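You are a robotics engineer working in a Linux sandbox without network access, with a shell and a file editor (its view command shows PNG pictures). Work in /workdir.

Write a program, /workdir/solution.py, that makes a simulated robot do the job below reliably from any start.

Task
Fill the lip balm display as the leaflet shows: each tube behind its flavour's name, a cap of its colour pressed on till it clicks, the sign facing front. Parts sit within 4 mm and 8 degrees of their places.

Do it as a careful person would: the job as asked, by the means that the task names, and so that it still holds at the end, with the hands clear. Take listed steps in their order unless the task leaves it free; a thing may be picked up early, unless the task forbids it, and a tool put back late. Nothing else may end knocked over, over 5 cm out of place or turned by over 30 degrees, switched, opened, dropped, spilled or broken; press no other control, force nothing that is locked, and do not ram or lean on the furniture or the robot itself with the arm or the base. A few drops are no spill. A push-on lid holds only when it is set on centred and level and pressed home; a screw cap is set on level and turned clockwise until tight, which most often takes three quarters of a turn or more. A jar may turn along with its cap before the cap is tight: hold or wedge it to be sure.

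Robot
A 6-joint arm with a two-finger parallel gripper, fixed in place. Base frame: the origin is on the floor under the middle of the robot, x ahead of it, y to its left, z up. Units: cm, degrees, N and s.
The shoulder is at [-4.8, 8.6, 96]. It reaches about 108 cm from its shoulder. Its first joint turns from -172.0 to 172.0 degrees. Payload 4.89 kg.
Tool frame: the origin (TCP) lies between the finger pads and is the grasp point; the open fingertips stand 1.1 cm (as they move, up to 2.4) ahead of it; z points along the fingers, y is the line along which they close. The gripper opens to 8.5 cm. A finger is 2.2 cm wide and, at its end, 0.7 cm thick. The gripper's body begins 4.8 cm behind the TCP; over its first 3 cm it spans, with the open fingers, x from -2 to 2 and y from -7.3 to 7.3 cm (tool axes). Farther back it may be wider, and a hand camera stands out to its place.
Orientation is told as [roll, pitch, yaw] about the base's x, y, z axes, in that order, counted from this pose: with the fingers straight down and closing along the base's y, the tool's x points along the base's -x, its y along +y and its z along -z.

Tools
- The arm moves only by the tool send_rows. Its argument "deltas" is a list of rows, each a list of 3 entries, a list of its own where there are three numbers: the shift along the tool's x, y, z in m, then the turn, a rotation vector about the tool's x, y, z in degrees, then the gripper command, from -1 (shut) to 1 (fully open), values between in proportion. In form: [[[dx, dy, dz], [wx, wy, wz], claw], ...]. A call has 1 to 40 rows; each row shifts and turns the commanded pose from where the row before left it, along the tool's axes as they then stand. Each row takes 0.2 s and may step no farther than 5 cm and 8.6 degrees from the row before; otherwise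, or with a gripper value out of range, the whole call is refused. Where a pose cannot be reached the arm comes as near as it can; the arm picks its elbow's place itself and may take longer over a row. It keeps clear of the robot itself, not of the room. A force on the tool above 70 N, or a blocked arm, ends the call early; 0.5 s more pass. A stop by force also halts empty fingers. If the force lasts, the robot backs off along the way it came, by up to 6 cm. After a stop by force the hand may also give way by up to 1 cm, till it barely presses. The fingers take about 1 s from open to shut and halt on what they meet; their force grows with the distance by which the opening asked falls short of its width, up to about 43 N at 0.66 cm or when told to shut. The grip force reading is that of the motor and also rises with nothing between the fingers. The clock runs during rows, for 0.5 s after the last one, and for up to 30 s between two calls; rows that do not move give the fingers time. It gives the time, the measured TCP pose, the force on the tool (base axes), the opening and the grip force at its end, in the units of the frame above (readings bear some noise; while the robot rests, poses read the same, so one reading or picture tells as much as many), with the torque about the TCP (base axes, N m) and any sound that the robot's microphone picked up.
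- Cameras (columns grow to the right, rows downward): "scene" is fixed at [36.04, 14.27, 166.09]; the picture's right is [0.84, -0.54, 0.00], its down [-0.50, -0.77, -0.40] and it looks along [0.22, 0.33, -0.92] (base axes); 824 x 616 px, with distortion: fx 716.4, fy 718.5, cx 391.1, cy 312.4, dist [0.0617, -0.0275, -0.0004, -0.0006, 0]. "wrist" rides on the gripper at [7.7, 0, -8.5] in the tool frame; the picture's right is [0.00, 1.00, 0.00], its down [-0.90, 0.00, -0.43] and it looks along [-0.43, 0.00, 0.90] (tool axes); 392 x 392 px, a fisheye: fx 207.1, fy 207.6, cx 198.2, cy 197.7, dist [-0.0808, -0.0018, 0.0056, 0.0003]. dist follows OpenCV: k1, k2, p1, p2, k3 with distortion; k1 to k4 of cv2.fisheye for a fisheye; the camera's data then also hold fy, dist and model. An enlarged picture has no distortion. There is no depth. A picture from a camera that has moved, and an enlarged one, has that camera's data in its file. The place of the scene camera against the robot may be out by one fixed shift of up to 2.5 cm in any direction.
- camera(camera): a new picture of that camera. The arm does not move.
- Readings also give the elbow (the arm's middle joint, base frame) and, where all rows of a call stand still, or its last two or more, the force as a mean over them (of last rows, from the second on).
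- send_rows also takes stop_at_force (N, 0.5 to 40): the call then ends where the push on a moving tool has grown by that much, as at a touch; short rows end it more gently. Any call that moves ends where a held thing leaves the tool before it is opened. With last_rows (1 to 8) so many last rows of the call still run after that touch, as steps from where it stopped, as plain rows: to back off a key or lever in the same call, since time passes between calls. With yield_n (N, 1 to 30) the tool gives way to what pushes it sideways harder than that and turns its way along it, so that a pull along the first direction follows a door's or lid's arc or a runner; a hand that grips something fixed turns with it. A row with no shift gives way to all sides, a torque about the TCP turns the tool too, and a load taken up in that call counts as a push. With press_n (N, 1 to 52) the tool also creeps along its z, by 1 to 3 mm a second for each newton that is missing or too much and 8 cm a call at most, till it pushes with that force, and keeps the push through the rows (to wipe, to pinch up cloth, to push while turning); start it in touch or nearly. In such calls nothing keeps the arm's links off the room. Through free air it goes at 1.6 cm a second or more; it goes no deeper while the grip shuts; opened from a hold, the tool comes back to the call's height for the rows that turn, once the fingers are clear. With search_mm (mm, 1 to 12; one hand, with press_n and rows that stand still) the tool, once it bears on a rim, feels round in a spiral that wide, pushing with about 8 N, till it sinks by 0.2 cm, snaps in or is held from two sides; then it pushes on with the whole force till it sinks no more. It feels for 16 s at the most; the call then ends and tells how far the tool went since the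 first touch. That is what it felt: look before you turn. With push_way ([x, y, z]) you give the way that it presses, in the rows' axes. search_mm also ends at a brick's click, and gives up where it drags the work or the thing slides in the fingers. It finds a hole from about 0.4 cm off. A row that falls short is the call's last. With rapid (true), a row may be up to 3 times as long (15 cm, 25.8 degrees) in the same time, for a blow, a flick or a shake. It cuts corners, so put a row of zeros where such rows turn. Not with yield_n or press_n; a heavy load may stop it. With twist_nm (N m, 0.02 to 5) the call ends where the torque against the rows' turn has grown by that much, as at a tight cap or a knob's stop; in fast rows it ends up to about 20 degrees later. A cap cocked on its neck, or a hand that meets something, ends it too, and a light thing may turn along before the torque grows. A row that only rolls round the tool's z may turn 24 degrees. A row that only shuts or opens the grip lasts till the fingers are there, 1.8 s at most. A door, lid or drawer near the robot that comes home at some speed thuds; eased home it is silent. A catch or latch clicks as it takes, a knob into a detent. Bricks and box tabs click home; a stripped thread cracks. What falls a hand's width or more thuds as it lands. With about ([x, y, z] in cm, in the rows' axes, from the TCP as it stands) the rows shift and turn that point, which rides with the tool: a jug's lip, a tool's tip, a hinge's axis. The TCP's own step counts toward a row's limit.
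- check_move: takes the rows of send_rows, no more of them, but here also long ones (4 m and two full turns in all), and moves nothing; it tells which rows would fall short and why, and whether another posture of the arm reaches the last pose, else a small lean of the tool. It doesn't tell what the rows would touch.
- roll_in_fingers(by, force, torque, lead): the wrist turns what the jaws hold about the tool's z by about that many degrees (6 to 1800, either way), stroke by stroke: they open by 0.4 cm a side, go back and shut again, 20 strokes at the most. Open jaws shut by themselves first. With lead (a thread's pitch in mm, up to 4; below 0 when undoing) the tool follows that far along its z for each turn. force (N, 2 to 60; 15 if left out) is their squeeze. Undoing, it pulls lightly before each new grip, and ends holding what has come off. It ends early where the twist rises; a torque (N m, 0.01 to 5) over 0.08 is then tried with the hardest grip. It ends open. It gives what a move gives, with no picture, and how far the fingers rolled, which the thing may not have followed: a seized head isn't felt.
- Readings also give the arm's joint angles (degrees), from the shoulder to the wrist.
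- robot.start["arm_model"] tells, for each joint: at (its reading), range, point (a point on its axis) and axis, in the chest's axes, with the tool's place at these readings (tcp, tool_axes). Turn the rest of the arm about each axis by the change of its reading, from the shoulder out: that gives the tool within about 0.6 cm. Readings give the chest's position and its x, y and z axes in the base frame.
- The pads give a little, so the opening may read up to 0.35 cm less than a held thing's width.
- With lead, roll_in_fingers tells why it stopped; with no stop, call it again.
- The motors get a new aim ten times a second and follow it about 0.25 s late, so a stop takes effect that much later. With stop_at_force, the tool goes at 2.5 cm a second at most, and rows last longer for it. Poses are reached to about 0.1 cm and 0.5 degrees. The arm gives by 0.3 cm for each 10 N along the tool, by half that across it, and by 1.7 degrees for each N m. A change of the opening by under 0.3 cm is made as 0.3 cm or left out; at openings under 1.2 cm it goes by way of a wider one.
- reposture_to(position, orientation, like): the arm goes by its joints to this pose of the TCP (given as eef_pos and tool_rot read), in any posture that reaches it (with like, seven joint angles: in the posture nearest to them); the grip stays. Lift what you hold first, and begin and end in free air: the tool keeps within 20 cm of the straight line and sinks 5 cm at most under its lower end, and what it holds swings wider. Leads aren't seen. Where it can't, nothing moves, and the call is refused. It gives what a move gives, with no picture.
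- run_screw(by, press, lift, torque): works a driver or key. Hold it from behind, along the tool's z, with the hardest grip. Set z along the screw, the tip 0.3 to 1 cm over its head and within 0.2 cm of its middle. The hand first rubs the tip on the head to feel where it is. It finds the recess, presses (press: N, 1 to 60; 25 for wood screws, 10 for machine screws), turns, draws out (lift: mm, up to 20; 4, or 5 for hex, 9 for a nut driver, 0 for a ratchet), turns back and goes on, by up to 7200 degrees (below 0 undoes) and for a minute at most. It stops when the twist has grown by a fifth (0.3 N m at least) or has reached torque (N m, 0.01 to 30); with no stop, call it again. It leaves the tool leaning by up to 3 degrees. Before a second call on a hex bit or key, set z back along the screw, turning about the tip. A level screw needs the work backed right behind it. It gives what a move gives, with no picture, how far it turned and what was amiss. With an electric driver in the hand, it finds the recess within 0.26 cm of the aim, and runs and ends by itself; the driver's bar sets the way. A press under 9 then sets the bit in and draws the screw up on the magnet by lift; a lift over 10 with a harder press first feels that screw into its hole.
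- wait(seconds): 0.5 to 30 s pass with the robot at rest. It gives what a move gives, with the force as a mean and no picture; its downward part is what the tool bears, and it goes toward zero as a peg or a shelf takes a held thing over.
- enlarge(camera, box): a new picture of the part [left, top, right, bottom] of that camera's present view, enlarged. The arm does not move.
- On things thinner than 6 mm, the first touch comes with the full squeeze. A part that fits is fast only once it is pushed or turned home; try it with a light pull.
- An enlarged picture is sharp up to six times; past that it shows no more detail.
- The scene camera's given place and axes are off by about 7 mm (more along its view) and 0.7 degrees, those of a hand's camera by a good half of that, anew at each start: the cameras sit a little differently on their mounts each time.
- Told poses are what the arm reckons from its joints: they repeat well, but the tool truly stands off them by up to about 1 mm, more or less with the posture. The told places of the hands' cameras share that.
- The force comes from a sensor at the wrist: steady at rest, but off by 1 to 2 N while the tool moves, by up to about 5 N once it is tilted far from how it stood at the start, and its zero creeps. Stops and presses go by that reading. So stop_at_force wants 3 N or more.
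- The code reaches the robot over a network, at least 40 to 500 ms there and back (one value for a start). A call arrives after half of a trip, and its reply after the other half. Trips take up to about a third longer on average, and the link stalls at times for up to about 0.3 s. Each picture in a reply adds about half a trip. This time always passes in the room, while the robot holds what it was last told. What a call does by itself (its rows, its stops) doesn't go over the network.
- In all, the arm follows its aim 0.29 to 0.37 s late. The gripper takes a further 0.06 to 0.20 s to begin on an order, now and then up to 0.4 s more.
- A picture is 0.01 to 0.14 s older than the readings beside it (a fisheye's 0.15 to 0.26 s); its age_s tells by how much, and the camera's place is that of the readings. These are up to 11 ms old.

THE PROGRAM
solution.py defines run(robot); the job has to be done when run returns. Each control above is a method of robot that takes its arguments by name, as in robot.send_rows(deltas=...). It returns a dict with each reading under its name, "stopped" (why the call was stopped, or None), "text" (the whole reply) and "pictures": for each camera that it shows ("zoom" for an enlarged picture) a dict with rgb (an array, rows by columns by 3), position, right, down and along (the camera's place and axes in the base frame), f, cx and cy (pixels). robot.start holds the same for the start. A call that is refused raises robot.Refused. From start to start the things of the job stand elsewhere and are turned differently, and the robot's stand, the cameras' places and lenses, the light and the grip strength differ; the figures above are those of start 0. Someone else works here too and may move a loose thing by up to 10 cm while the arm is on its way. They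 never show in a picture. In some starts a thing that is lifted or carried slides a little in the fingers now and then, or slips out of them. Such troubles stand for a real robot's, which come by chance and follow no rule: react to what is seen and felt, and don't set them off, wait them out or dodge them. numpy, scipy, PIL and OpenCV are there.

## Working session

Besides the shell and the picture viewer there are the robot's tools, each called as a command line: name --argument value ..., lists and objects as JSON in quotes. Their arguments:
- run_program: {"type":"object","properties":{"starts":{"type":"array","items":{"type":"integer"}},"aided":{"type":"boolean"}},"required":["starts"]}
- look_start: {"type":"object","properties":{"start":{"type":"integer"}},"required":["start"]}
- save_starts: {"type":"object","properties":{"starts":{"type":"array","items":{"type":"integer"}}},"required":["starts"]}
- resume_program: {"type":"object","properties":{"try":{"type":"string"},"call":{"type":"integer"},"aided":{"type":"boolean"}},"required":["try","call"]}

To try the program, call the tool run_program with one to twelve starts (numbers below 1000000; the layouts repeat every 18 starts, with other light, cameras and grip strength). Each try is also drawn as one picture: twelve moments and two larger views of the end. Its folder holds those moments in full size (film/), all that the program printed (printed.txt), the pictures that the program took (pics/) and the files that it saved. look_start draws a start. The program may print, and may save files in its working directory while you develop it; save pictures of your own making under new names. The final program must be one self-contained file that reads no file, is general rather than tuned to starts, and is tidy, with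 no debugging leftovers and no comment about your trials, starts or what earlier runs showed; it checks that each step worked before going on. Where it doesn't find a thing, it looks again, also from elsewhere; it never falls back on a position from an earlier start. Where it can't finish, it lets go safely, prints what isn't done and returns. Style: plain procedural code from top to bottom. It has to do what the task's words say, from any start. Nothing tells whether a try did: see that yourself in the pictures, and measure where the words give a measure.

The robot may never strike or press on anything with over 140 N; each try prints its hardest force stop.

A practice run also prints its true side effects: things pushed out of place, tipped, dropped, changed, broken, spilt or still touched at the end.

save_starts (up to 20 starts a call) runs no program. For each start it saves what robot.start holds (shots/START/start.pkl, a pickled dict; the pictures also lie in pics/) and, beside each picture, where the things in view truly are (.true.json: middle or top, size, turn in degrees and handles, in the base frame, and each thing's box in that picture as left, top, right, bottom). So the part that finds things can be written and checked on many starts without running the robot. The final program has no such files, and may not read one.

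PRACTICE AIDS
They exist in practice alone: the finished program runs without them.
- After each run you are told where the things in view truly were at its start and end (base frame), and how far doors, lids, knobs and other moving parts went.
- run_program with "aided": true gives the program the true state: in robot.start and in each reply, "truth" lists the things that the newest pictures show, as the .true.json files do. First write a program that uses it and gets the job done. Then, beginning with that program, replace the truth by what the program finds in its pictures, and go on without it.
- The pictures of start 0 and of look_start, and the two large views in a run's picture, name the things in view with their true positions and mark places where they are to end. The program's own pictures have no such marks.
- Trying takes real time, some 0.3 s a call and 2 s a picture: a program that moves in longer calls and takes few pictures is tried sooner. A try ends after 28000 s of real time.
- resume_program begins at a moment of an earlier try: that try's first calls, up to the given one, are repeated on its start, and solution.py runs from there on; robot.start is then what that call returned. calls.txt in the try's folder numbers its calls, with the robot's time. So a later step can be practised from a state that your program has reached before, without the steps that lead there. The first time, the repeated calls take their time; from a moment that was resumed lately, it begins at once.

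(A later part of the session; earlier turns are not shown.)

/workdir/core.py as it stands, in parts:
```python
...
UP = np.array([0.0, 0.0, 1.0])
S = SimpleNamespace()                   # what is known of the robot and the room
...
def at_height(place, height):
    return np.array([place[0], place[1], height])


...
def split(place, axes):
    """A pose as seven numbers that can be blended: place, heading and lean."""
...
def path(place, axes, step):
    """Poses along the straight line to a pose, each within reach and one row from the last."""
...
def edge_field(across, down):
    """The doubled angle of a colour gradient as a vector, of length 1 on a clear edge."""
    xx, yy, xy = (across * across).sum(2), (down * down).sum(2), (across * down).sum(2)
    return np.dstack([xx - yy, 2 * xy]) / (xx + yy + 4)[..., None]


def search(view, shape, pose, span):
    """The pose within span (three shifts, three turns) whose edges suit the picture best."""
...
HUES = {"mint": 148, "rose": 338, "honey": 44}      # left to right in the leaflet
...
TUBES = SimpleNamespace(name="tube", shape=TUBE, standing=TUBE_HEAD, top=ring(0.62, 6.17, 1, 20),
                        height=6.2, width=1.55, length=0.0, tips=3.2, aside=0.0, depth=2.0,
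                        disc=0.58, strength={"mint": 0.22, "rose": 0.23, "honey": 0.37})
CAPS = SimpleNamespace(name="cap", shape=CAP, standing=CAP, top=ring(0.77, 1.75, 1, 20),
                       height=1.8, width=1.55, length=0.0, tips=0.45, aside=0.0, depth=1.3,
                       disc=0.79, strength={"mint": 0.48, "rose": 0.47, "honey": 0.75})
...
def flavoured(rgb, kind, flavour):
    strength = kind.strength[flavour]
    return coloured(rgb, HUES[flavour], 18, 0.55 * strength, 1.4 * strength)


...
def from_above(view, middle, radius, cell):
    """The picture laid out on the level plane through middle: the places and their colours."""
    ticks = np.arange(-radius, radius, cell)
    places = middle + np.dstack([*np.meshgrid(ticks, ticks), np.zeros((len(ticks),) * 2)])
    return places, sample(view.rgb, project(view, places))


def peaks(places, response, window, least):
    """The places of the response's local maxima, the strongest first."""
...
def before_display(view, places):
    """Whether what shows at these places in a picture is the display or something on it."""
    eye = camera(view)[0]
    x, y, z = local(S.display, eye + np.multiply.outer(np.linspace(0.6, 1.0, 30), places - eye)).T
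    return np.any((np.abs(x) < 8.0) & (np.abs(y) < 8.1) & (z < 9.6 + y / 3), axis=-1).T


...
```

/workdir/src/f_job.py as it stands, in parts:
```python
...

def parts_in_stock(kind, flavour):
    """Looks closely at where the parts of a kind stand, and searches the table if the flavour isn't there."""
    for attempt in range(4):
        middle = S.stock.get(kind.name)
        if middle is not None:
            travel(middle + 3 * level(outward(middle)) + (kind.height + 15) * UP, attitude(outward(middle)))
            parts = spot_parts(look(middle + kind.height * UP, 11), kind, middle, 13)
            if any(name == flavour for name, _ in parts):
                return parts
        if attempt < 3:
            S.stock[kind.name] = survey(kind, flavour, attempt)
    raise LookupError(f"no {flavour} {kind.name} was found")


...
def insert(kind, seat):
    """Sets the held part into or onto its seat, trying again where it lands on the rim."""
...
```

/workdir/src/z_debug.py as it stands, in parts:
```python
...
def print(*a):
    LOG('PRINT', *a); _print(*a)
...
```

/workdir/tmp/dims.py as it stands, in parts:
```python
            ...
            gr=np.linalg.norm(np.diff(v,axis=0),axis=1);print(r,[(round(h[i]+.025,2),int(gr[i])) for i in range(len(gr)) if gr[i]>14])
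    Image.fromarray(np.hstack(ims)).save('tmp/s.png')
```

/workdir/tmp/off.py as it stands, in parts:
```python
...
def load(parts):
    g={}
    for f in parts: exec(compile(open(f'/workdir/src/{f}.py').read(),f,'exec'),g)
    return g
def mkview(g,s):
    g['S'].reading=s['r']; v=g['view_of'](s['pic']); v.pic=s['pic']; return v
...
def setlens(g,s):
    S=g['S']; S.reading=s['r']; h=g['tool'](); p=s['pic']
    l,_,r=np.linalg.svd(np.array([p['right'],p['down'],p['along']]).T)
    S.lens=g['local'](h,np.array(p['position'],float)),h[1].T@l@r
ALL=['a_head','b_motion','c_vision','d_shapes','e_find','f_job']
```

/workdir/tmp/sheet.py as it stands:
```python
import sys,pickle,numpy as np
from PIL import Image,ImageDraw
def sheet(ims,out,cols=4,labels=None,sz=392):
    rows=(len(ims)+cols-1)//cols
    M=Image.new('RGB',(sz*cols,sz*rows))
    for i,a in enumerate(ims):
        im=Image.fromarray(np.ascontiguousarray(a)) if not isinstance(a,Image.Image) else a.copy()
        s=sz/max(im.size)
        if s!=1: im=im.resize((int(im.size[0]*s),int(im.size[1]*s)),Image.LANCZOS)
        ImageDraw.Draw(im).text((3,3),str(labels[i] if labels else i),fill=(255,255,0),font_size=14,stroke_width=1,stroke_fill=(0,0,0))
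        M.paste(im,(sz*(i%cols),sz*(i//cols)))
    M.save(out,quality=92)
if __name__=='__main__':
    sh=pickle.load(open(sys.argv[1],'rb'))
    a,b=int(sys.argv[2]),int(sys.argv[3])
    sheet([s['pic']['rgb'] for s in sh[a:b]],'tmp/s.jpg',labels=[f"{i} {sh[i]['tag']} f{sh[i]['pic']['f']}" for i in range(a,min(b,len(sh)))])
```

```bash
cd /workdir; sed -n 420,900p src/f_job.py; cat src/z_debug.py; cat tmp/off.py tmp/show.py tmp/ed.py
```

```text
        except RuntimeError as trouble:
            print(f"Trying again: {trouble}.")
            if S.held is not None and abs(grip(0.0) - kind.width) > 0.3:
                S.held = None
    raise LookupError(f"the {flavour} {kind.name} could not be seated")


def put_back(kind):
    """Sets the held part down where it was taken from."""
    foot, heading = S.origin
    hover(*holding(foot + 3 * UP, heading))
    settle(*holding(foot + 3 * UP, heading), S.held[0][2], 0.05)
    sink(3.5, 4)
    release(kind)


# ---------------------------------------------------------------- the job

def begin(robot):
    """Takes in the start, and returns the place that the scene camera looks at."""
    start, wrist, scene = robot.start, *(robot.start["pictures"][name] for name in ("wrist", "scene"))
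    S.robot, S.reading, S.heard, S.opening = robot, start, "", FULL_OPEN
    S.aim, S.held, S.white, S.mount, S.stock, S.fitted = tool(), None, None, np.zeros(6), {}, []
    S.shoulder = np.array(start["chest position"]) + SHOULDER
    S.table = S.shoulder[2] - 21
    S.fisheye = view_of(wrist)
    axes = Rotation.from_matrix(np.array([wrist["right"], wrist["down"], wrist["along"]]).T).as_matrix()
    S.lens = local(S.aim, wrist["position"]), S.aim[1].T @ axes
    return scene["position"] + scene["along"] * (S.table + 10 - scene["position"][2]) / scene["along"][2]


def leaflet_steps(flavours):
    """The sign, then from the back row to the front its tubes and its caps: (kind, flavour, seat)."""
    steps = [(SIGNS, "display", SLOT - SIGNS.depth * UP)]
    for y, z in ROWS:
        for kind, height in ((TUBES, z - TUBES.depth), (CAPS, z - TUBES.depth + TUBES.height - CAPS.depth)):
            steps += [(kind, flavour, np.array([x, y, height])) for x, flavour in zip(COLUMNS, flavours)]
    return steps


def run(robot):
    middle, steps = begin(robot), leaflet_steps(HUES)
    try:
        find_display(middle, 4)
        steps = leaflet_steps(read_labels(calibrate()))
        centre_on_fingers()
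        while steps:
            kind, flavour, seat = steps[0]
            S.fitted = [part for part in S.fitted if np.any(part[1][:2] != seat[:2])]
            fit(kind, flavour, seat)
            S.fitted.append((kind, seat))
            steps.pop(0)
    except (LookupError, RuntimeError, robot.Refused) as trouble:
        print(f"Stopped: {trouble}. Not done:",
              ", ".join(f"{flavour} {kind.name} at {seat[:2]}" for kind, flavour, seat in steps))
    try:
        S.aim = tool()
        if S.held is not None:
            put_back(steps[0][0])
        go(at_height(S.aim[0], S.table + 30))
    except (RuntimeError, robot.Refused) as trouble:
        print(f"The hand could not be taken clear: {trouble}.")


# ======== development wrapper
import pickle, time, traceback, sys
DB = SimpleNamespace(shots=[], log=[], step='', fits=[], truth=None)
def LOG(*a):
    DB.log.append(f"{S.reading['time_s']:.0f} " + ' '.join(str(np.round(x, 2).tolist()) if isinstance(x, (np.ndarray, float, np.floating)) else str(x) for x in a))
def _wrap(name, after):
    f = globals()[name]
    def w(*a, **k):
        r = f(*a, **k); after(r, *a, **k); return r
    globals()[name] = w
def _view(v, pic):
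    v.n = len(DB.shots); v.pic = pic
    DB.shots.append(dict(tag=DB.step + ' ' + sys._getframe(3).f_code.co_name, pic=pic, r={k: x for k, x in S.reading.items() if k not in ('pictures', 'truth', 'text', 'arm_model')}, truth=DB.truth, mount=np.array(S.mount), fits=[], held=S.held, display=getattr(S, 'display', None), white=S.white))
_wrap('view_of', _view)
def _sname(shape): return next((n for n, x in globals().items() if x is shape and n.isupper()), '?')
def _loc(r, view, shape, pose, span):
    DB.shots[view.n]['fits'].append((_sname(shape) if _sname(shape) != '?' else shape, r[0], r[1], pose, span))
    if span[4] == 10: return
    LOG(f'  #{view.n}', sys._getframe(2).f_code.co_name, _sname(shape), 'like', float(r[1]), 'at', r[0][0], 'd', local(pose, r[0][0]), 'rot', np.round(spin_of(pose[1].T @ r[0][1]), 1))
_wrap('locate', _loc)
def _sink(r, depth, force, step=0.1):
    LOG('  sink', float(depth), force, r, 'z', S.reading['eef_pos'][2], 'foot', held_foot() if S.held else '', 'F', S.reading['contact_force'], 'open', S.reading['opening'], S.heard)
_wrap('sink', _sink)
_wrap('settle', lambda r, p, a, h, t: LOG('  settle', world(tool(), h * UP) - world((p, a), h * UP), spin_of(tool()[1] @ a.T), 'stretch', float(posture(p, a)[0])))
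_wrap('take', lambda r, kind, foot, h, t, *f: LOG('  took', foot, 'head', float(h), 'tilt', t, 'open', S.reading['opening'], S.reading['gripper_force']))
def _true_held():
    t = [x for x in DB.truth or [] if 'centre' in x and np.linalg.norm(np.array(x['centre']) - tool()[0]) < 5]
    return [(x['name'], np.round(local(tool(), np.array(x['centre'])), 1).tolist(), x.get('tilt')) for x in t]
_wrap('measure_held', lambda r, v, k: LOG('  held', S.held[0], np.round(spin_of(S.held[1] @ attitude(0, S.tilt)), 1), _true_held()))
_wrap('centre_on_fingers', lambda r: LOG('  mount', S.mount))
_wrap('measure_entry', lambda r, k, s: LOG('  entry', r if r is None else (np.round(r, 2).tolist(), np.round(local(S.display, r) - s, 2).tolist()), _true_held() if k is SIGNS else ''))
_wrap('spot_parts', lambda r, v, k, m, rad: LOG(f'  #{v.n} parts', ' '.join(f"{n[0]}({p[0]:.0f},{p[1]:.0f})" for n, p in r)))
def _send(r, poses, **g):
    if (r and 'as much as was asked' not in r) or S.reading.get('heard') not in (None, 'snap') and 'snap' not in str(S.reading.get('heard')): LOG('  !!send', r, S.reading.get('heard'), S.reading['eef_pos'], S.reading['opening'])
_wrap('send', _send)
_fit = fit
def fit(kind, flavour, seat):
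    DB.step = f"{kind.name[0]}{flavour[0]}{seat[1]:.0f}"; LOG('==', DB.step)
    r = _fit(kind, flavour, seat); LOG('  ->', r); return r
_print = print
def print(*a):
    LOG('PRINT', *a); _print(*a)
class _Robot:
    def __init__(s, r): s.r = r; s.start = r.start; s.Refused = r.Refused
    def __getattr__(s, n):
        f = getattr(s.r, n)
        def w(**k):
            r = f(**k)
            if n in ('camera', 'enlarge'): DB.truth = r.get('truth')
            return r
        return w
_run = run
def run(robot):
    t0 = time.time()
    try: _run(_Robot(robot))
    except Exception: _print(traceback.format_exc()[-700:])
    DB.step = 'end'
    try: travel(*front_view(-2, 27)); look(on_display(0, 0, 7), 11)
    except Exception: pass
    _print('real', round(time.time() - t0), 'cpu', round(time.process_time()))
    open('log.txt', 'w').write('\n'.join(DB.log) + '\n'); pickle.dump(DB.shots, open('shots.pkl', 'wb'))
import pickle,sys,glob,os,time
import numpy as np,cv2
sys.path.insert(0,'/workdir/tmp')
from sheet import sheet
np.set_printoptions(suppress=True,linewidth=200,precision=3)
def load(parts):
    g={}
    for f in parts: exec(compile(open(f'/workdir/src/{f}.py').read(),f,'exec'),g)
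    return g
def mkview(g,s):
    g['S'].reading=s['r']; v=g['view_of'](s['pic']); v.pic=s['pic']; return v
def draw(g,v,items,sc=2):
    im=cv2.resize(v.pic['rgb'],None,fx=sc,fy=sc,interpolation=cv2.INTER_CUBIC)
    for (shape,pose),col in zip(items,[(255,0,255),(0,255,255),(255,0,0)]*20):
        P,_=g['edges'](v,shape,pose)
        for u in g['project'](v,g['world'](pose,P)):
            cv2.circle(im,tuple(np.round(((u+.5)*sc-.5)*16).astype(int).tolist()),14,col,-1,cv2.LINE_AA,4)
    return im
def setlens(g,s):
    S=g['S']; S.reading=s['r']; h=g['tool'](); p=s['pic']
    l,_,r=np.linalg.svd(np.array([p['right'],p['down'],p['along']]).T)
    S.lens=g['local'](h,np.array(p['position'],float)),h[1].T@l@r
ALL=['a_head','b_motion','c_vision','d_shapes','e_find','f_job']
import sys,pickle
sys.path.insert(0,'/workdir/tmp')
from off import *
g=load(ALL)
raw='raw' in sys.argv
ims=[];labs=[]
for a in sys.argv[1:]:
    if a=='raw': continue
    if not a.lstrip('-').isdigit():
        d=sorted(glob.glob('runs/'+a.replace(':','*_start')))[-1]
        sh=pickle.load(open(d+'/shots.pkl','rb')); setlens(g,sh[0]); name=a; continue
    i=int(a); s=sh[i]; g['S'].mount=s['mount']; v=mkview(g,s)
    ims.append(draw(g,v,[] if raw else [(g[f[0]] if isinstance(f[0],str) else f[0],f[1]) for f in s['fits'] if f[4][4]!=10]))
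    labs.append(f"{name} #{i} {s['tag']}")
n=len(ims); cols=min(n,3) if n<=6 else 4
sheet(ims,'tmp/s.jpg',cols=cols,labels=labs,sz=440 if n<=6 else 360)
def sub(f,a,b,n=1):
    f='/workdir/src/'+f+'.py'
    s=open(f).read(); assert a in s,(f,a); open(f,'w').write(s.replace(a,b) if n==0 else s.replace(a,b,n))
def redef(f,name,new):
    import re
    f='/workdir/src/'+f+'.py'
    s=open(f).read(); a=s.index('def '+name+'(')
    m=re.search(r'\n\n+(?=[^\s])',s[a:]); b=a+m.start() if m else len(s)
    open(f,'w').write(s[:a]+new.strip('\n')+s[b:]+('' if m else '\n'))
```

```bash
cd /workdir; ls runs | tail -30; ls runs/014_start133; grep -n "" runs/014_start133/log.txt | sed -n '/== tm-2/,$p' | cut -c1-200 | head -120; cat runs/014_start133/printed.txt | head -30
```

```text
010_start25
011_start25
012_start18
012_start20
012_start22
012_start25
013_start108
013_start109
013_start110
013_start111
013_start112
013_start113
013_start114
013_start116
013_start119
013_start122
013_start123
013_start125
014_start1003
014_start117
014_start118
014_start120
014_start121
014_start124
014_start131
014_start133
014_start2004
014_start3005
014_start4006
014_start5007
calls.txt
film
film.png
log.txt
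pics
printed.txt
shots.pkl
solution.py
127:411 == tm-2
128:418   #59 parts m(55,60) m(57,66) r(49,63) r(59,62) h(53,64) h(61,57)
129:422   #60 pick_round TUBE_HEAD like 0.75 at [54.51, 60.04, 74.43] d [-0.07, 0.06, 0.04] rot [0.0, 0.0, 0.0]
130:427   settle [-0.04, -0.04, 0.01] [0.13, 0.18, 0.11] stretch 67.35
131:430   sink 5.17 8 False z 79.92 foot  F [0.0, -0.3, 0.2] open 2.76 snap
132:436   took [54.51, 60.04, 74.43] head 27.39 tilt 0 open 1.52 35.0
133:441   #61 locate_display ? like 0.69 at [66.17, 39.91, 73.92] d [-0.01, -0.07, -0.03] rot [0.0, 0.0, -0.0]
134:443   #62 measure_entry HOLE like 0.71 at [63.71, 44.45, 78.5] d [0.03, 0.07, -0.02] rot [0.0, 0.0, 0.0]
135:443   #62 measure_held TUBE like 0.71 at [63.61, 44.4, 81.94] d [-0.01, -0.02, 0.05] rot [0.0, -0.0, -0.0]
136:443   held [-0.03, -0.02, 5.45] [0.2, -0.2, 0.1] []
137:443   entry ([63.71, 44.45, 78.5], [0.03, 0.07, 1.98]) 
138:446   settle [-0.01, 0.02, -0.02] [-0.22, 0.05, 0.0] stretch 62.89
139:452   sink 2.7 4 True z 82.0 foot [63.69, 44.48, 76.55] F [0.5, 0.1, 0.7] open 1.52 
140:456   #63 stands_at TUBE_HEAD like 0.83 at [63.68, 44.48, 76.56] d [-0.0, 0.05, 0.04] rot [-0.0, -0.0, 0.0]
141:456   -> None
142:456 == tr-2
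143:462   #64 parts m(57,66) r(49,63) r(59,62) h(53,64) h(60,57)
144:467   #65 pick_round TUBE_HEAD like 0.74 at [48.56, 62.73, 74.45] d [0.06, 0.02, 0.06] rot [0.0, 0.0, 0.0]
145:469   settle [-0.03, -0.04, 0.03] [-0.14, 0.01, -0.08] stretch 65.98
146:473   sink 5.17 8 False z 79.95 foot  F [0.2, 0.1, 0.0] open 2.76 
147:479   took [48.56, 62.73, 74.45] head 42.38 tilt 0 open 1.52 34.5
148:483   !!send stopped in row 7: the held thing left the tool; the commanded pose is now the measured one thud [60.94, 44.93, 94.66] 0.0
149:483 PRINT Trying again: stopped in row 7: the held thing left the tool; the commanded pose is now the measured one.
150:490   #66 parts m(57,66) r(59,62) h(53,64) h(61,57)
151:494   #67 pick_round TUBE_HEAD like 0.74 at [58.82, 61.65, 74.43] d [-0.0, -0.02, 0.04] rot [0.0, 0.0, 0.0]
152:496   settle [0.01, -0.04, 0.02] [0.13, -0.04, -0.18] stretch 71.33
153:500   sink 5.18 8 False z 79.96 foot  F [0.1, 0.1, 0.3] open 2.8 thud
154:506   took [58.82, 61.65, 74.43] head 27.38 tilt 0 open 1.52 34.8
155:511   #68 locate_display ? like 0.66 at [66.23, 39.87, 73.92] d [0.05, 0.05, 0.0] rot [0.0, 0.0, -0.1]
156:513   #69 measure_entry HOLE like 0.75 at [64.79, 39.59, 78.54] d [-0.03, 0.04, 0.02] rot [0.0, 0.0, 0.0]
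157:513   #69 measure_held TUBE like 0.71 at [64.81, 39.64, 81.98] d [-0.0, -0.01, 0.04] rot [-0.0, -0.0, 0.0]
158:513   held [-0.01, -0.01, 5.5] [0.1, 0.1, -0.2] []
159:513   entry ([64.79, 39.59, 78.54], [-0.03, 0.04, 2.02]) 
160:521   settle [-0.04, 0.01, -0.1] [0.09, 0.08, -0.36] stretch 60.86
161:527   sink 2.7 4 True z 82.08 foot [64.79, 39.52, 76.58] F [0.6, -0.2, 0.7] open 1.52 
162:531   #70 stands_at TUBE_HEAD like 0.82 at [64.78, 39.53, 76.61] d [0.02, 0.01, 0.09] rot [0.1, 0.0, -0.0]
163:531   -> None
164:531 == th-2
165:538   #71 parts m(57,66) h(53,64) h(61,57)
166:542   #72 pick_round TUBE_HEAD like 0.8 at [60.42, 57.35, 74.42] d [-0.08, 0.09, 0.03] rot [0.0, 0.0, 0.0]
167:546   settle [0.01, -0.04, -0.03] [-0.13, 0.15, -0.04] stretch 69.21
168:550   sink 5.14 8 False z 79.88 foot  F [0.6, -0.1, 0.5] open 2.8 
169:556   took [60.42, 57.35, 74.42] head 42.24 tilt 0 open 1.52 35.3
170:561   #73 locate_display ? like 0.69 at [66.2, 39.9, 73.95] d [-0.04, -0.02, 0.03] rot [0.0, 0.0, 0.1]
171:563   #74 measure_entry HOLE like 0.71 at [65.84, 34.69, 78.57] d [0.01, 0.03, 0.02] rot [0.0, 0.0, 0.0]
172:563   #74 measure_held TUBE like 0.68 at [65.83, 34.73, 81.91] d [0.03, -0.0, 0.05] rot [-0.0, -0.0, 0.0]
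173:563   held [-0.03, -0.01, 5.42] [-0.0, -0.2, 0.1] []
174:563   entry ([65.84, 34.69, 78.57], [0.01, 0.03, 2.02]) 
175:574   settle [0.0, 0.01, -0.03] [-0.19, -0.06, -0.14] stretch 59.29
176:580   sink 2.7 4 True z 82.12 foot [65.87, 34.69, 76.7] F [0.2, -0.1, 0.7] open 1.48 
177:584   #75 stands_at TUBE_HEAD like 0.82 at [65.85, 34.7, 76.55] d [0.01, 0.04, 0.0] rot [0.1, -0.0, -0.0]
178:584   -> None
179:584 == cm-2
180:591   #76 parts m(54,24) m(58,19) r(57,15) r(58,23) h(50,24) h(53,20)
181:596   #77 pick_round CAP like 0.82 at [54.16, 23.95, 74.31] d [-0.04, 0.04, -0.08] rot [0.0, 0.0, 0.0]
182:602   settle [0.0, 0.02, 0.06] [0.22, 0.2, -0.08] stretch 43.03
183:605   sink 3.69 8 False z 77.07 foot  F [0.2, 0.1, 0.6] open 2.76 
184:611   took [54.16, 23.95, 74.31] head 42.38 tilt 0 open 1.6 34.4
185:616   #78 locate_display ? like 0.61 at [66.21, 39.87, 73.95] d [0.03, -0.0, 0.0] rot [0.0, 0.0, 0.0]
186:618   #79 measure_entry TUBE_HEAD like 0.79 at [63.63, 44.51, 76.61] d [-0.08, -0.02, 0.06] rot [0.0, -0.0, 0.0]
187:618   #79 measure_held CAP like 0.72 at [63.58, 44.54, 85.92] d [0.03, -0.0, -0.04] rot [0.0, 0.3, 0.0]
188:618   held [-0.07, -0.0, 2.8] [0.3, 0.3, -0.1] []
189:618   entry ([63.63, 44.51, 82.81], [-0.08, -0.02, 1.36]) 
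190:624   settle [0.01, 0.01, 0.02] [0.15, -0.07, -0.21] stretch 62.95
191:630   sink 2.0 4 True z 84.28 foot [63.67, 44.54, 81.48] F [0.3, 0.0, 1.5] open 1.6 
192:634   sink 1.6 26 False z 83.78 foot [63.86, 44.63, 80.98] F [-0.3, -1.0, 21.3] open 1.56 snap
193:638   #80 stands_at CAP like 0.68 at [63.75, 44.57, 81.35] d [-0.12, 0.11, -0.1] rot [-0.4, 0.0, -0.0]
194:638   -> None
195:638 == cr-2
196:646   #81 parts m(58,19) r(57,15) r(58,24) h(53,20) h(50,24)
197:651   #82 pick_round CAP like 0.8 at [57.22, 15.22, 74.33] d [0.14, -0.04, -0.06] rot [0.0, 0.0, 0.0]
198:653   settle [0.07, 0.02, 0.02] [0.14, -0.01, 0.01] stretch 42.67
199:656   sink 3.63 8 False z 77.14 foot  F [0.1, -0.1, 0.3] open 2.76 snap
200:662   took [57.22, 15.22, 74.33] head 42.39 tilt 0 open 1.6 34.3
201:667   #83 locate_display ? like 0.7 at [66.21, 39.89, 73.96] d [-0.02, 0.01, 0.01] rot [0.0, 0.0, -0.0]
202:670   #84 measure_entry TUBE_HEAD like 0.8 at [64.77, 39.56, 76.58] d [0.02, 0.02, 0.02] rot [0.0, 0.0, -0.0]
203:670   #84 measure_held CAP like 0.67 at [64.72, 39.68, 86.05] d [0.04, -0.0, -0.04] rot [0.0, 0.3, 0.0]
204:670   held [0.03, -0.0, 2.83] [0.1, 0.4, 0.0] []
205:670   entry ([64.77, 39.55, 82.78], [0.02, 0.02, 1.32]) 
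206:676   settle [-0.02, -0.02, 0.05] [-0.35, 0.03, -0.15] stretch 61.05
207:681   sink 2.0 4 True z 84.37 foot [64.77, 39.55, 81.54] F [0.2, -0.7, 1.3] open 1.6 
208:685   sink 1.6 26 False z 83.87 foot [64.98, 39.6, 81.04] F [-0.5, 0.3, 20.7] open 1.56 snap
209:690   #85 stands_at CAP like 0.64 at [64.82, 39.55, 81.51] d [0.03, 0.06, 0.05] rot [0.1, 0.1, -0.0]
210:690   -> None
211:690 == ch-2
212:696   #86 parts m(58,19) r(58,23) h(50,24) h(53,20)
213:701   #87 pick_round CAP like 0.84 at [50.05, 24.43, 74.36] d [0.01, -0.03, -0.03] rot [0.0, 0.0, 0.0]
214:705   settle [0.05, 0.01, 0.05] [0.18, -0.37, -0.14] stretch 39.58
215:708   sink 3.63 8 False z 77.09 foot  F [0.4, -0.1, 0.6] open 2.76 snap
216:714   took [50.05, 24.43, 74.36] head 12.34 tilt 0 open 1.52 34.3
217:719   #88 locate_display ? like 0.65 at [66.19, 39.92, 73.96] d [-0.03, -0.02, 0.0] rot [0.0, 0.0, -0.0]
218:721   #89 measure_entry TUBE_HEAD like 0.83 at [65.84, 34.72, 76.58] d [0.0, 0.05, 0.02] rot [0.1, 0.0, -0.0]
219:721   #89 measure_held CAP like 0.64 at [65.92, 34.77, 86.08] d [0.09, -0.01, 0.05] rot [-0.0, 0.3, 0.0]
220:721   held [-0.03, -0.01, 2.69] [0.1, 0.7, -0.1] []
221:721   entry ([65.83, 34.71, 82.78], [0.01, 0.04, 1.32]) 
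222:725   settle [-0.01, 0.01, -0.03] [-0.08, -0.11, -0.26] stretch 59.15
223:730   sink 2.0 4 True z 84.09 foot [65.88, 34.73, 81.4] F [0.0, -0.3, 1.7] open 1.52 
224:735   sink 1.6 26 True z 83.91 foot [65.97, 34.73, 81.22] F [1.3, 0.3, 2.3] open 1.52 snap
225:738   #90 stands_at CAP like 0.69 at [65.89, 34.73, 81.48] d [0.01, 0.1, 0.02] rot [-0.0, -0.0, -0.0]
226:738   -> None
227:738 == tm-6
228:746   #91 parts m(57,66) h(53,64)
229:750   #92 pick_round TUBE_HEAD like 0.76 at [57.18, 65.94, 74.48] d [-0.04, -0.05, 0.09] rot [0.0, 0.0, 0.0]
230:754   settle [-0.03, -0.01, -0.01] [-0.13, 0.29, 0.31] stretch 73.61
231:758   sink 5.1 8 False z 80.07 foot  F [0.4, -0.1, 0.9] open 2.8 snap
232:764   took [57.18, 65.94, 74.48] head 42.29 tilt 0 open 1.52 34.6
233:769   #93 locate_display ? like 0.56 at [66.18, 39.91, 73.92] d [-0.0, -0.01, -0.04] rot [0.0, 0.0, 0.0]
234:772   #94 measure_entry HOLE like 0.71 at [59.4, 43.51, 77.3] d [0.04, 0.04, -0.02] rot [0.0, 0.0, 0.0]
235:772   #94 measure_held TUBE like 0.74 at [59.28, 43.55, 80.71] d [0.03, -0.01, -0.01] rot [-0.0, -0.1, -0.0]
236:772   held [-0.07, -0.01, 5.6] [0.1, -0.4, 0.3] []
237:772   entry ([59.4, 43.51, 77.3], [0.04, 0.04, 1.98]) 
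238:778   settle [0.01, 0.03, -0.0] [0.01, -0.07, -0.01] stretch 58.8
239:781   sink 2.7 4 True z 82.55 foot [59.43, 43.57, 76.95] F [0.1, 0.2, 0.9] open 1.4 
240:783   sink 2.0 9 True z 82.55 foot [59.46, 43.58, 76.95] F [0.3, 0.2, 1.1] open 1.4 
241:786   #95 measure_entry HOLE like 0.49 at [59.41, 43.51, 77.32] d [0.04, 0.05, 0.0] rot [0.0, 0.0, 0.0]
242:786   #95 measure_held TUBE like 0.19 at [59.25, 43.46, 80.76] d [-0.06, 0.01, 0.05] rot [0.0, 0.5, -0.0]
243:786   held [0.04, -0.01, 6.87] [0.1, -1.2, 0.3] []
244:786   entry ([59.41, 43.51, 77.32], [0.04, 0.05, 2.0]) 
245:794   settle [-0.01, 0.01, -0.0] [-0.01, 0.03, -0.01] stretch 59.58
246:799   sink 2.7 4 True z 82.59 foot [59.37, 43.5, 75.72] F [0.4, -0.2, 0.5] open 1.4 
Trying again: stopped in row 7: the held thing left the tool; the commanded pose is now the measured one.
Stopped: no rose tube was found. Not done: rose tube at [ 0.  -5.9], honey tube at [ 5.  -5.9], mint cap at [-5.  -5.9], rose cap at [ 0.  -5.9], honey cap at [ 5.  -5.9]
real 393 cpu 28
```

```bash
cd /workdir; cat runs/014_start133/calls.txt | sed -n '150,260p' | cut -c1-160; cat shots/*/pics/*scene.true.json 2>/dev/null | head -c 2500; ls shots
```

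```text
150 276.1 s send_rows
151 278.3 s send_rows
152 280.5 s send_rows
153 283.7 s send_rows
154 284.0 s enlarge
155 285.8 s send_rows
156 286.1 s enlarge
157 288.3 s send_rows
158 290.1 s send_rows
159 291.9 s send_rows
160 293.7 s send_rows
161 298.6 s send_rows
162 302.7 s send_rows
163 305.8 s send_rows
164 307.3 s send_rows
165 307.6 s enlarge
166 309.9 s send_rows
167 311.6 s send_rows
168 314.5 s send_rows
169 314.8 s enlarge
170 317.9 s send_rows
171 319.9 s send_rows
172 320.2 s enlarge
173 322.4 s send_rows
174 324.2 s send_rows
175 327.0 s send_rows
176 328.4 s send_rows
177 330.6 s send_rows
178 332.8 s send_rows
179 335.0 s send_rows
180 338.0 s send_rows
181 338.3 s enlarge
182 340.0 s send_rows
183 340.4 s enlarge
184 342.6 s send_rows
185 344.3 s send_rows
186 346.2 s send_rows
187 348.0 s send_rows
188 349.8 s send_rows
189 354.5 s send_rows
190 358.6 s send_rows
191 361.5 s send_rows
192 363.0 s send_rows
193 363.4 s enlarge
194 365.6 s send_rows
195 367.2 s send_rows
196 369.8 s send_rows
197 370.1 s enlarge
198 372.9 s send_rows
199 374.9 s send_rows
200 375.2 s enlarge
201 377.4 s send_rows
202 380.2 s send_rows
203 381.6 s send_rows
204 383.9 s send_rows
205 386.0 s send_rows
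206 388.2 s send_rows
207 391.1 s send_rows
208 391.5 s enlarge
209 393.2 s send_rows
210 393.6 s enlarge
211 395.7 s send_rows
212 397.5 s send_rows
213 402.4 s send_rows
214 406.5 s send_rows
215 409.3 s send_rows
216 411.0 s send_rows
217 411.3 s enlarge
218 413.5 s send_rows
219 415.3 s send_rows
220 418.3 s send_rows
221 418.6 s enlarge
222 420.8 s send_rows
223 422.5 s send_rows
224 422.9 s enlarge
225 425.1 s send_rows
226 426.9 s send_rows
227 430.5 s send_rows
228 431.8 s send_rows
229 434.2 s send_rows
230 436.4 s send_rows
231 438.6 s send_rows
232 441.0 s send_rows
233 441.3 s enlarge
234 443.4 s send_rows
235 443.7 s enlarge
236 445.7 s send_rows
237 451.6 s send_rows
238 453.8 s send_rows
239 455.6 s send_rows
240 455.9 s enlarge
241 458.2 s send_rows
242 460.0 s send_rows
243 462.4 s send_rows
244 462.7 s enlarge
245 465.0 s send_rows
246 466.8 s send_rows
247 467.1 s enlarge
248 469.3 s send_rows
249 472.9 s send_rows
250 474.3 s send_rows
251 476.5 s send_rows
252 478.7 s send_rows
253 480.9 s send_rows
254 483.0 s send_rows
255 484.8 s send_rows
256 487.2 s send_rows
257 489.6 s send_rows
258 489.9 s enlarge
259 492.1 s send_rows
260 493.9 s send_rows
{"time_s": 0.0, "things": [{"name": "lip balm display", "centre": [65.9, 40.5, 78.2], "size": [16.0, 16.2, 8.5], "yaw": -64.0, "tilt": 0, "foot_top_z": [74.0, 82.5], "box": [386, 210, 556, 387]}, {"name": "mint lip balm", "centre": [61.0, 61.4, 77.6], "size": [1.5, 1.5, 6.2], "yaw": -81.0, "tilt": 0, "foot_top_z": [74.5, 80.7], "box": [349, 189, 362, 215]}, {"name": "mint lip balm", "centre": [57.2, 56.1, 77.6], "size": [1.5, 1.5, 6.2], "yaw": -31.0, "tilt": 0, "foot_top_z": [74.5, 80.7], "box": [346, 230, 359, 256]}, {"name": "mint lip balm", "centre": [64.8, 66.7, 77.6], "size": [1.5, 1.5, 6.2], "yaw": 19.0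, "tilt": 0, "foot_top_z": [74.5, 80.7], "box": [353, 150, 364, 178]}, {"name": "rose lip balm", "centre": [55.7, 65.2, 77.6], "size": [1.5, 1.5, 6.2], "yaw": -81.0, "tilt": 0, "foot_top_z": [74.5, 80.7], "box": [303, 187, 317, 214]}, {"name": "rose lip balm", "centre": [61.7, 56.9, 77.6], "size": [1.5, 1.5, 6.2], "yaw": -31.0, "tilt": 0, "foot_top_z": [74.5, 80.7], "box": [371, 210, 383, 236]}, {"name": "rose lip balm", "centre": [65.5, 62.2, 77.6], "size": [1.5, 1.5, 6.2], "yaw": 19.0, "tilt": 0, "foot_top_z": [74.5, 80.7], "box": [374, 170, 385, 197]}, {"name": "honey lip balm", "centre": [56.4, 60.7, 77.6], "size": [1.5, 1.5, 6.2], "yaw": -81.0, "tilt": 0, "foot_top_z": [74.5, 80.7], "box": [324, 208, 338, 235]}, {"name": "honey lip balm", "centre": [60.2, 66.0, 77.6], "size": [1.5, 1.5, 6.2], "yaw": -31.0, "tilt": 0, "foot_top_z": [74.5, 80.7], "box": [328, 168, 341, 195]}, {"name": "honey lip balm", "centre": [66.3, 57.6, 77.6], "size": [1.5, 1.5, 6.2], "yaw": 19.0, "tilt": 0, "foot_top_z": [74.5, 80.7], "box": [395, 191, 407, 218]}, {"name": "display sign", "centre": [74.5, 18.4, 78.0], "size": [13.0, 0.6, 7.0], "yaw": -99.0, "tilt": 0, "foot_top_z": [74.5, 81.5], "box": [592, 346, 665, 454]}, {"name": "green cap", "centre": [53.2, 15.7, 75.3], "size": [1.6, 1.6, 1.8], "yaw": -102.0, "tilt": 0, "foot_top_z": [74.4, 76.2], "box": [491, 509, 505, 524]}, {"name": "green cap", "centre": [59.0, 22.9, 75.3], "size": [1.6, 1.6, 1.8], "yaw": -102.0, "tilt": 0, "foot_top_z": [74.4, 76.2], "box": [494, 434, 508, 449]}, {"name": "green cap", "centre": [62.1, 18.0, 75.3], "size": [1.6, 1.6, 1.8], "yaw": -102.0, "tilt": 0, "foot_top_z": [74.4, 76.2], "box": [537, 453, 553, 468]}, {"name": "pink cap", "centre": [54.0, 19.7, 75.3], "size": [1.6, 1.6, 1.8], "yaw": -102.0, "tilt":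 0, "foot_top_z": [74.4, 76.2], "box": [477, 477, 491, 492]}, {"name": "pink cap", 0
1
10
11
12
13
14
15
16
17
2
3
4
5
6
7
8
9
```

```bash
cd /workdir; cat tmp/stats.py; python3 - <<'E'
import glob,re,ast
import numpy as np
for d in sorted(glob.glob('runs/01[234]*')):
    try: L=open(d+'/log.txt').read().split('\n')
    except: continue
    out=[];step=''
    for l in L:
        if '==' in l: step=l.split('== ')[1]
        m=re.search(r'measure_held (\w+) like ([\d.\-]+) at .* d (\[.*?\]) rot (\[.*\])',l)
        if m:
            dd=np.array(ast.literal_eval(m.group(3))); r=np.array(ast.literal_eval(m.group(4)))
            if np.abs(dd).max()>0.17 or float(m.group(2))<0.45: out.append(f"{step}:{m.group(2)}{dd.tolist()}")
        if '!!' in l: out.append(step+l[:80])
    print(d[5:],' '.join(out))
E
```

```text
import sys,glob,re,collections,numpy as np,ast
L=collections.defaultdict(list); ev=[]
for f in sorted(sum([glob.glob(f'/workdir/runs/{a}*/log.txt') for a in sys.argv[1:]],[])):
    k=f.split('start')[1].split('/')[0]; step=''; n=0; nsnap=0
    for l in open(f):
        m=re.match(r'\d+ == (\S+)',l)
        if m: step=m[1]; n=0
        m=re.match(r'\d+ +#(\d+) (\S+) (\S+) like (\S+) at \[.*?\] d (\[.*?\]) rot (\[.*?\])',l)
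        if m: L[m[2]+' '+m[3]].append((float(m[4]),k,step,m[1],ast.literal_eval(m[5]),ast.literal_eval(m[6])))
        m=re.match(r'\d+ +sink (\S+) (\d+) (\w+) z',l)
        if m and m[2]=='4':
            n+=1
            if n>1: ev.append(f'{k} {step} try{n}')
        if m and m[2]=='9': ev.append(f'{k} {step} push9')
        if m and int(m[2])>15 and 'snap' not in l: ev.append(f'{k} {step} nosnap{m[2]}')
        if '!!' in l or 'PRINT' in l: ev.append(f'{k} {step} '+l.strip().replace('PRINT','')[:70])
for key,v in L.items():
    v.sort(key=lambda x:x[0]); a=np.array([x[0] for x in v]); d=np.abs(np.array([x[4] for x in v])); 
    print(f'{key:28s} n{len(v):4d} med {np.median(a):.2f} low',' '.join(f'{x[0]:.2f}({x[1]}#{x[3]})' for x in v[:3]),'dmax',d.max(0).tolist())
print('; '.join(ev))
012_start18 
012_start20 
012_start22 
012_start25 cm3:0.44[0.02, 0.04, -0.02] cm-2:0.43[0.03, 0.04, -0.04] cr-2:0.38[0.01, 0.04, -0.03] ch-2:0.42[0.05, 0.05, -0.04] tr-6:0.36[-0.15, 0.04, 0.04] cr-6:0.28[-0.0, 0.04, -0.05] ch-6:0.35[0.02, 0.04, -0.05]
013_start108 
013_start109 ch3:0.22[0.05, 0.03, 0.03]
013_start110 ch-6:0.42[0.01, 0.0, -0.04]
013_start111 
013_start112 
013_start113 
013_start114 ch-2:0.38[0.04, 0.01, -0.04] cr-6:0.43[0.0, 0.01, -0.01] ch-6:0.39[0.04, -0.0, -0.04]
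013_start116 
013_start119 
013_start122 
013_start123 
013_start125 
014_start1003 
014_start117 
014_start118 
014_start120 
014_start121 
014_start124 
014_start131 
014_start133 tr-2483   !!send stopped in row 7: the held thing left the tool; the commanded pose  tm-6:0.19[-0.06, 0.01, 0.05]
014_start2004 
014_start3005 cr-2:0.36[-0.01, 0.01, 0.01] cr-6:0.31[0.08, 0.01, -0.0] ch-6:0.38[0.04, -0.01, -0.05]
014_start4006 cm3:0.43[0.03, 0.0, -0.05] ch-2:0.38[-0.0, 0.01, 0.03] cr-6:0.37[0.02, 0.0, -0.05] ch-6:0.39[0.08, -0.01, -0.03]
014_start5007 ch-2:0.24[0.08, -0.0, 0.04] cr-6:0.35[0.11, -0.01, 0.05]
```

View /workdir/runs/014_start133/film.png

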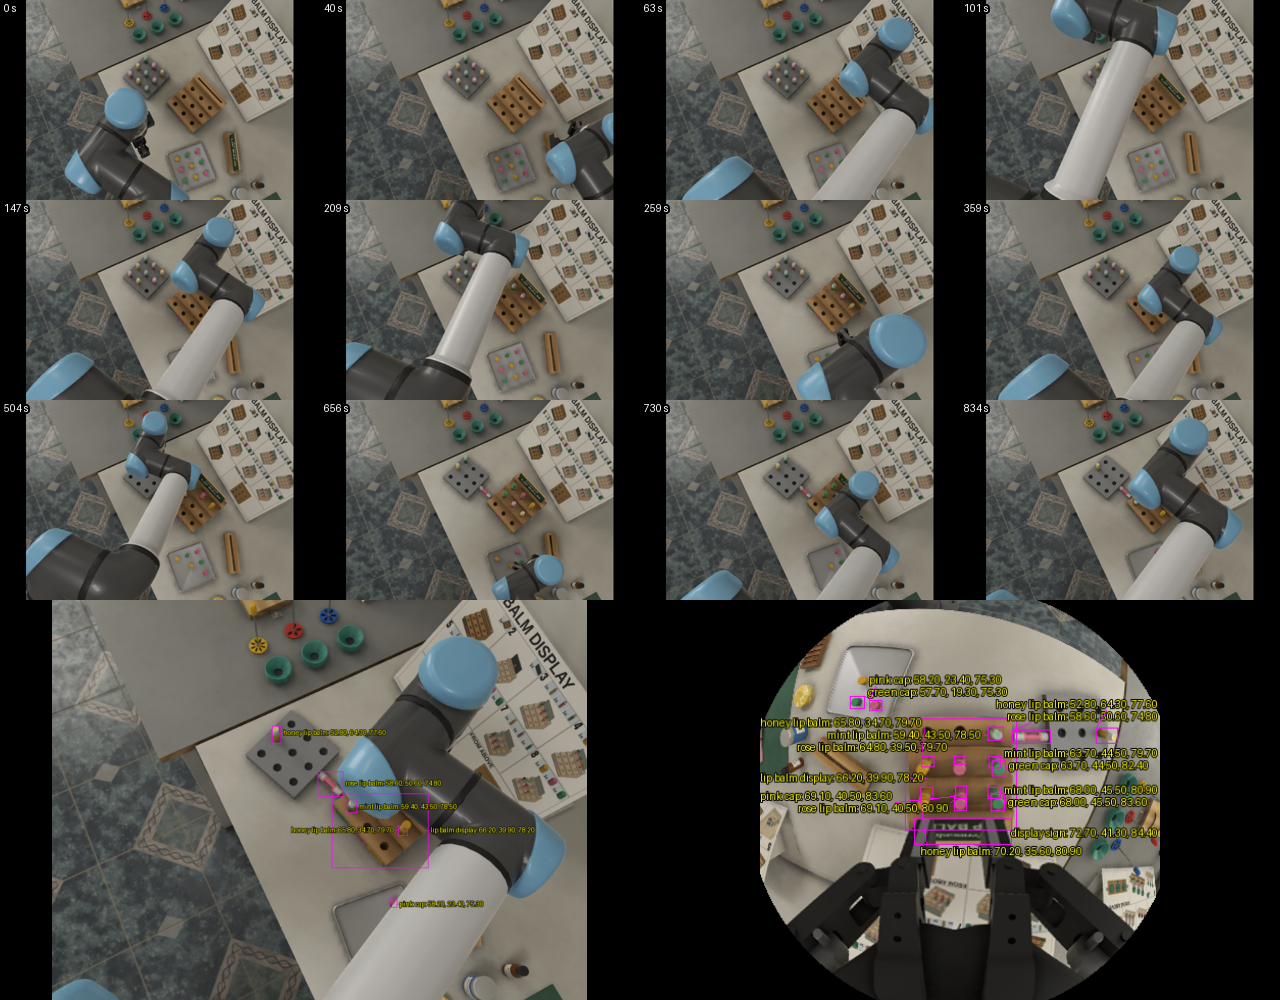

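```bash
cd /workdir; grep -n "parts\|pick_round\|==" runs/014_start124/log.txt | sed -n '/tm-6/,$p' | head -8 | cut -c1-170; ls tmp; cat tmp/sheet.py
```

```text
224:594 == tm-6
225:599   #93 parts m(46,48) r(47,45) h(43,50)
226:604   #94 pick_round TUBE_HEAD like 0.09 at [46.38, 48.08, 74.5] d [0.41, 0.51, 0.07] rot [0.0, 0.0, 0.0]
228:611   #95 parts m(46,47) r(47,45) h(43,50)
229:616   #96 pick_round TUBE_HEAD like 0.09 at [46.43, 47.96, 74.65] d [0.31, 0.46, 0.22] rot [0.0, 0.0, 0.0]
231:623   #97 parts m(46,47) r(47,44) h(43,50)
232:628   #98 pick_round TUBE_HEAD like 0.09 at [46.36, 48.11, 74.42] d [0.32, 0.62, -0.01] rot [0.0, 0.0, 0.0]
234:634   #99 parts m(46,47) r(47,44) h(43,50)
base.py
base2.py
cal.pkl
chk.py
chk2.py
dims.py
ed.py
g4.png
g7.png
geo.py
he7.npy
m0.jpg
m1.jpg
m2.jpg
mont.py
off.py
s.jpg
s.png
s1.jpg
sheet.py
show.py
solution_v1.py
stats.py
t1.py
t2.py
t3.py
t4.py
t5.py
t6.py
t7.py
u1.py
u2.py
u3.py
u4.py
u5.py
u6.py
import sys,pickle,numpy as np
from PIL import Image,ImageDraw
def sheet(ims,out,cols=4,labels=None,sz=392):
    rows=(len(ims)+cols-1)//cols
    M=Image.new('RGB',(sz*cols,sz*rows))
    for i,a in enumerate(ims):
        im=Image.fromarray(np.ascontiguousarray(a)) if not isinstance(a,Image.Image) else a.copy()
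        s=sz/max(im.size)
        if s!=1: im=im.resize((int(im.size[0]*s),int(im.size[1]*s)),Image.LANCZOS)
        ImageDraw.Draw(im).text((3,3),str(labels[i] if labels else i),fill=(255,255,0),font_size=14,stroke_width=1,stroke_fill=(0,0,0))
        M.paste(im,(sz*(i%cols),sz*(i//cols)))
    M.save(out,quality=92)
if __name__=='__main__':
    sh=pickle.load(open(sys.argv[1],'rb'))
    a,b=int(sys.argv[2]),int(sys.argv[3])
    sheet([s['pic']['rgb'] for s in sh[a:b]],'tmp/s.jpg',labels=[f"{i} {sh[i]['tag']} f{sh[i]['pic']['f']}" for i in range(a,min(b,len(sh)))])
```

```bash
cd /workdir; cat > tmp/v1.py <<'E'
import sys,re,ast
sys.path.insert(0,'/workdir/tmp')
from off import *
g=load(ALL); S=g['S']
globals().update({k:v for k,v in g.items() if not k.startswith('__')})
def cands(view, kind, middle, radius, least):
    places, rgb = from_above(view, at_height(middle, S.table + 0.45 + kind.height), radius, 0.08)
    x, y = np.meshgrid(*[np.arange(-13, 14) * 0.08] * 2)
    apart = np.hypot(x, y) - kind.disc
    rim, disc = np.exp(-(apart / 0.06) ** 2), (apart < -0.17) * 1.0
    rim, disc, twice = rim / rim.sum(), disc / disc.sum(), 2 * np.arctan2(y, x)
    light = np.log(rgb + 8)
    field = edge_field(cv2.Sobel(light, -1, 1, 0) * 10, cv2.Sobel(light, -1, 0, 1) * 10)
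    roundness = cv2.filter2D(field[..., 0], -1, rim * np.cos(twice)) + cv2.filter2D(field[..., 1], -1, rim * np.sin(twice))
    inside = cv2.filter2D(rgb, -1, disc)
    out=[]
    for flavour in HUES:
        R=roundness * flavoured(inside, kind, flavour)
        for top in peaks(places, R, 15, least):
            i=np.linalg.norm(places-top,axis=2).argmin()
            if before_display(view,top): continue
            pose,like=search(view,kind.standing,(top-kind.height*UP,np.eye(3)),[0.12,0.12,0,0,0,0])
            out.append((flavour,pose[0],R.flat[i],like))
    return out
rows=[]
for d in sorted(glob.glob('runs/01[34]*')):
    sh=pickle.load(open(d+'/shots.pkl','rb')); setlens(g,sh[0]); L=open(d+'/log.txt').read().split('\n')
    took=[];step=''
    for l in L:
        if '==' in l: step=l.split('== ')[1]
        m=re.search(r'#(\d+) pick_round \w+ like ([\d.]+) at (\[.*?\])',l)
        if m and float(m[2])>0.45: took.append((int(m[1]),step[0],step[1],np.array(ast.literal_eval(m[3]))))
    if '124' in d: took.append((999,'t','m',np.array([47.7,49.0,74.5])))
    if len(took)<17 and '124' not in d: continue
    for i,s in enumerate(sh):
        if 'parts_in_stock' not in s['tag']: continue
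        k=s['tag'][0]; kind=TUBES if k=='t' else CAPS
        if '124' in d and i>93: continue
        S.mount=s['mount']; S.display=s['display']; S.table=S.display[0][2]; S.white=s['white']; v=mkview(g,s)
        mine=[t for t in took if t[1]==k]; mid=np.mean([t[3] for t in mine],0)
        T=[t for t in mine if t[0]>i]
        C=cands(v,kind,mid,13,0.3)
        for fl,p,r,like in C:
            ok=any(t[2]==fl[0] and np.hypot(*(t[3]-p)[:2])<0.6 for t in T)
            rows.append((d[5:],i,k,ok,r,like,fl,p))
        for t in T:
            if not any(t[2]==fl[0] and np.hypot(*(t[3]-p)[:2])<0.6 for fl,p,_,_ in C): rows.append((d[5:],i,k,True,0,0,t[2],t[3]))
pickle.dump(rows,open('tmp/rows.pkl','wb'))
import matplotlib; matplotlib.use('Agg'); import matplotlib.pyplot as plt
f,ax=plt.subplots(1,2,figsize=(11,5))
for a,k in zip(ax,'tc'):
    for ok,c in((True,'g'),(False,'r')):
        R=[r for r in rows if r[2]==k and r[3]==ok]; a.plot([r[4] for r in R],[r[5] for r in R],c+'.',ms=3)
    a.grid()
plt.tight_layout();plt.savefig('tmp/s.png')
E
time python3 tmp/v1.py
```

```text
Traceback (most recent call last):
  File "/workdir/tmp/v1.py", line 49, in <module>
    import matplotlib; matplotlib.use('Agg'); import matplotlib.pyplot as plt
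    ^^^^^^^^^^^^^^^^^
ModuleNotFoundError: No module named 'matplotlib'

real	1m9.051s
user	1m8.431s
sys	0m1.020s
```

```bash
cd /workdir; cat > tmp/v2.py <<'E'
import pickle,numpy as np
rows=pickle.load(open('tmp/rows.pkl','rb'))
for k in 'tc':
    T=[r for r in rows if r[2]==k and r[3]]; F=[r for r in rows if r[2]==k and not r[3]]
    print(k,len(T),len(F))
    f=lambda r:f"{r[0][9:]}#{r[1]}{r[6][0]}:{r[4]:.2f}/{r[5]:.2f}"
    print(' true low round',[f(r) for r in sorted(T,key=lambda r:r[4])[:12]])
    print(' true low like',[f(r) for r in sorted(T,key=lambda r:r[5])[:16]])
    print(' false hi like',[f(r) for r in sorted(F,key=lambda r:-r[5])[:25]])
    print(np.percentile([r[5] for r in T],[1,5,50]),np.percentile([r[5] for r in F],[50,90,95,99]))
E
python3 tmp/v2.py
```

```text
t 978 1415
 true low round ['124#93m:0.52/0.39', '124#63m:0.53/0.36', '124#30m:0.54/0.39', '112#32m:0.56/0.41', '124#68m:0.56/0.41', '112#68m:0.56/0.34', '124#73m:0.56/0.38', '124#35m:0.56/0.36', '124#25m:0.57/0.38', '112#58m:0.59/0.44', '112#22m:0.59/0.40', '110#29m:0.60/0.47']
 true low like ['4006#63r:0.86/0.33', '112#68m:0.56/0.34', '4006#35r:0.87/0.36', '124#35m:0.56/0.36', '4006#30r:0.87/0.36', '124#63m:0.53/0.36', '124#25m:0.57/0.38', '112#90m:0.62/0.38', '124#73m:0.56/0.38', '4006#25r:0.87/0.38', '112#27m:0.62/0.39', '124#93m:0.52/0.39', '124#30m:0.54/0.39', '124#30r:0.87/0.39', '4006#68r:0.88/0.40', '112#22m:0.59/0.40']
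 false hi like ['124#93r:0.81/0.65', '124#25r:0.80/0.64', '124#63r:0.80/0.64', '124#68r:0.79/0.63', '124#73r:0.77/0.63', '124#35r:0.79/0.62', '124#30r:0.78/0.62', '124#63h:0.87/0.54', '124#68h:0.88/0.53', '124#35h:0.87/0.51', '124#73h:0.87/0.51', '124#93h:0.85/0.50', '124#25h:0.86/0.50', '124#30h:0.88/0.49', '4006#68r:0.76/0.43', '118#69r:0.66/0.43', '119#65r:0.66/0.42', '118#64r:0.64/0.41', '119#28r:0.67/0.41', '118#31r:0.69/0.41', '118#26r:0.68/0.40', '119#23r:0.68/0.40', '118#36r:0.67/0.40', '119#60r:0.65/0.40', '119#33r:0.67/0.40']
[0.38919561 0.46943236 0.68323385] [0.15831457 0.25816745 0.31147924 0.4320778 ]
c 1006 707
 true low round ['108#47r:0.00/0.00', '108#52r:0.00/0.00', '108#57r:0.00/0.00', '108#77r:0.00/0.00', '108#82r:0.00/0.00', '109#47r:0.00/0.00', '109#52r:0.00/0.00', '111#47h:0.00/0.00', '111#52h:0.00/0.00', '111#57h:0.00/0.00', '112#43r:0.00/0.00', '112#48r:0.00/0.00']
 true low like ['108#47r:0.00/0.00', '108#52r:0.00/0.00', '108#57r:0.00/0.00', '108#77r:0.00/0.00', '108#82r:0.00/0.00', '109#47r:0.00/0.00', '109#52r:0.00/0.00', '111#47h:0.00/0.00', '111#52h:0.00/0.00', '111#57h:0.00/0.00', '112#43r:0.00/0.00', '112#48r:0.00/0.00', '112#53r:0.00/0.00', '112#73r:0.00/0.00', '112#78r:0.00/0.00', '114#47r:0.00/0.00']
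 false hi like ['122#75h:0.93/0.83', '122#85h:0.93/0.82', '122#80h:0.93/0.82', '124#58h:0.91/0.82', '122#55h:0.93/0.82', '111#57h:0.94/0.82', '122#45h:0.92/0.82', '116#107r:0.85/0.82', '120#46r:0.90/0.81', '111#47h:0.94/0.81', '124#78h:0.91/0.81', '116#112r:0.86/0.81', '124#83h:0.89/0.81', '120#76r:0.92/0.81', '116#87r:0.86/0.81', '111#52h:0.93/0.81', '122#50h:0.92/0.81', '124#48h:0.90/0.80', '116#82r:0.86/0.80', '124#53h:0.90/0.80', '116#77r:0.87/0.80', '120#56r:0.90/0.80', '120#51r:0.90/0.80', '124#88h:0.89/0.80', '116#57r:0.85/0.80']
[0.         0.5469037  0.76053483] [0.22420726 0.36976889 0.71916255 0.81680035]
```

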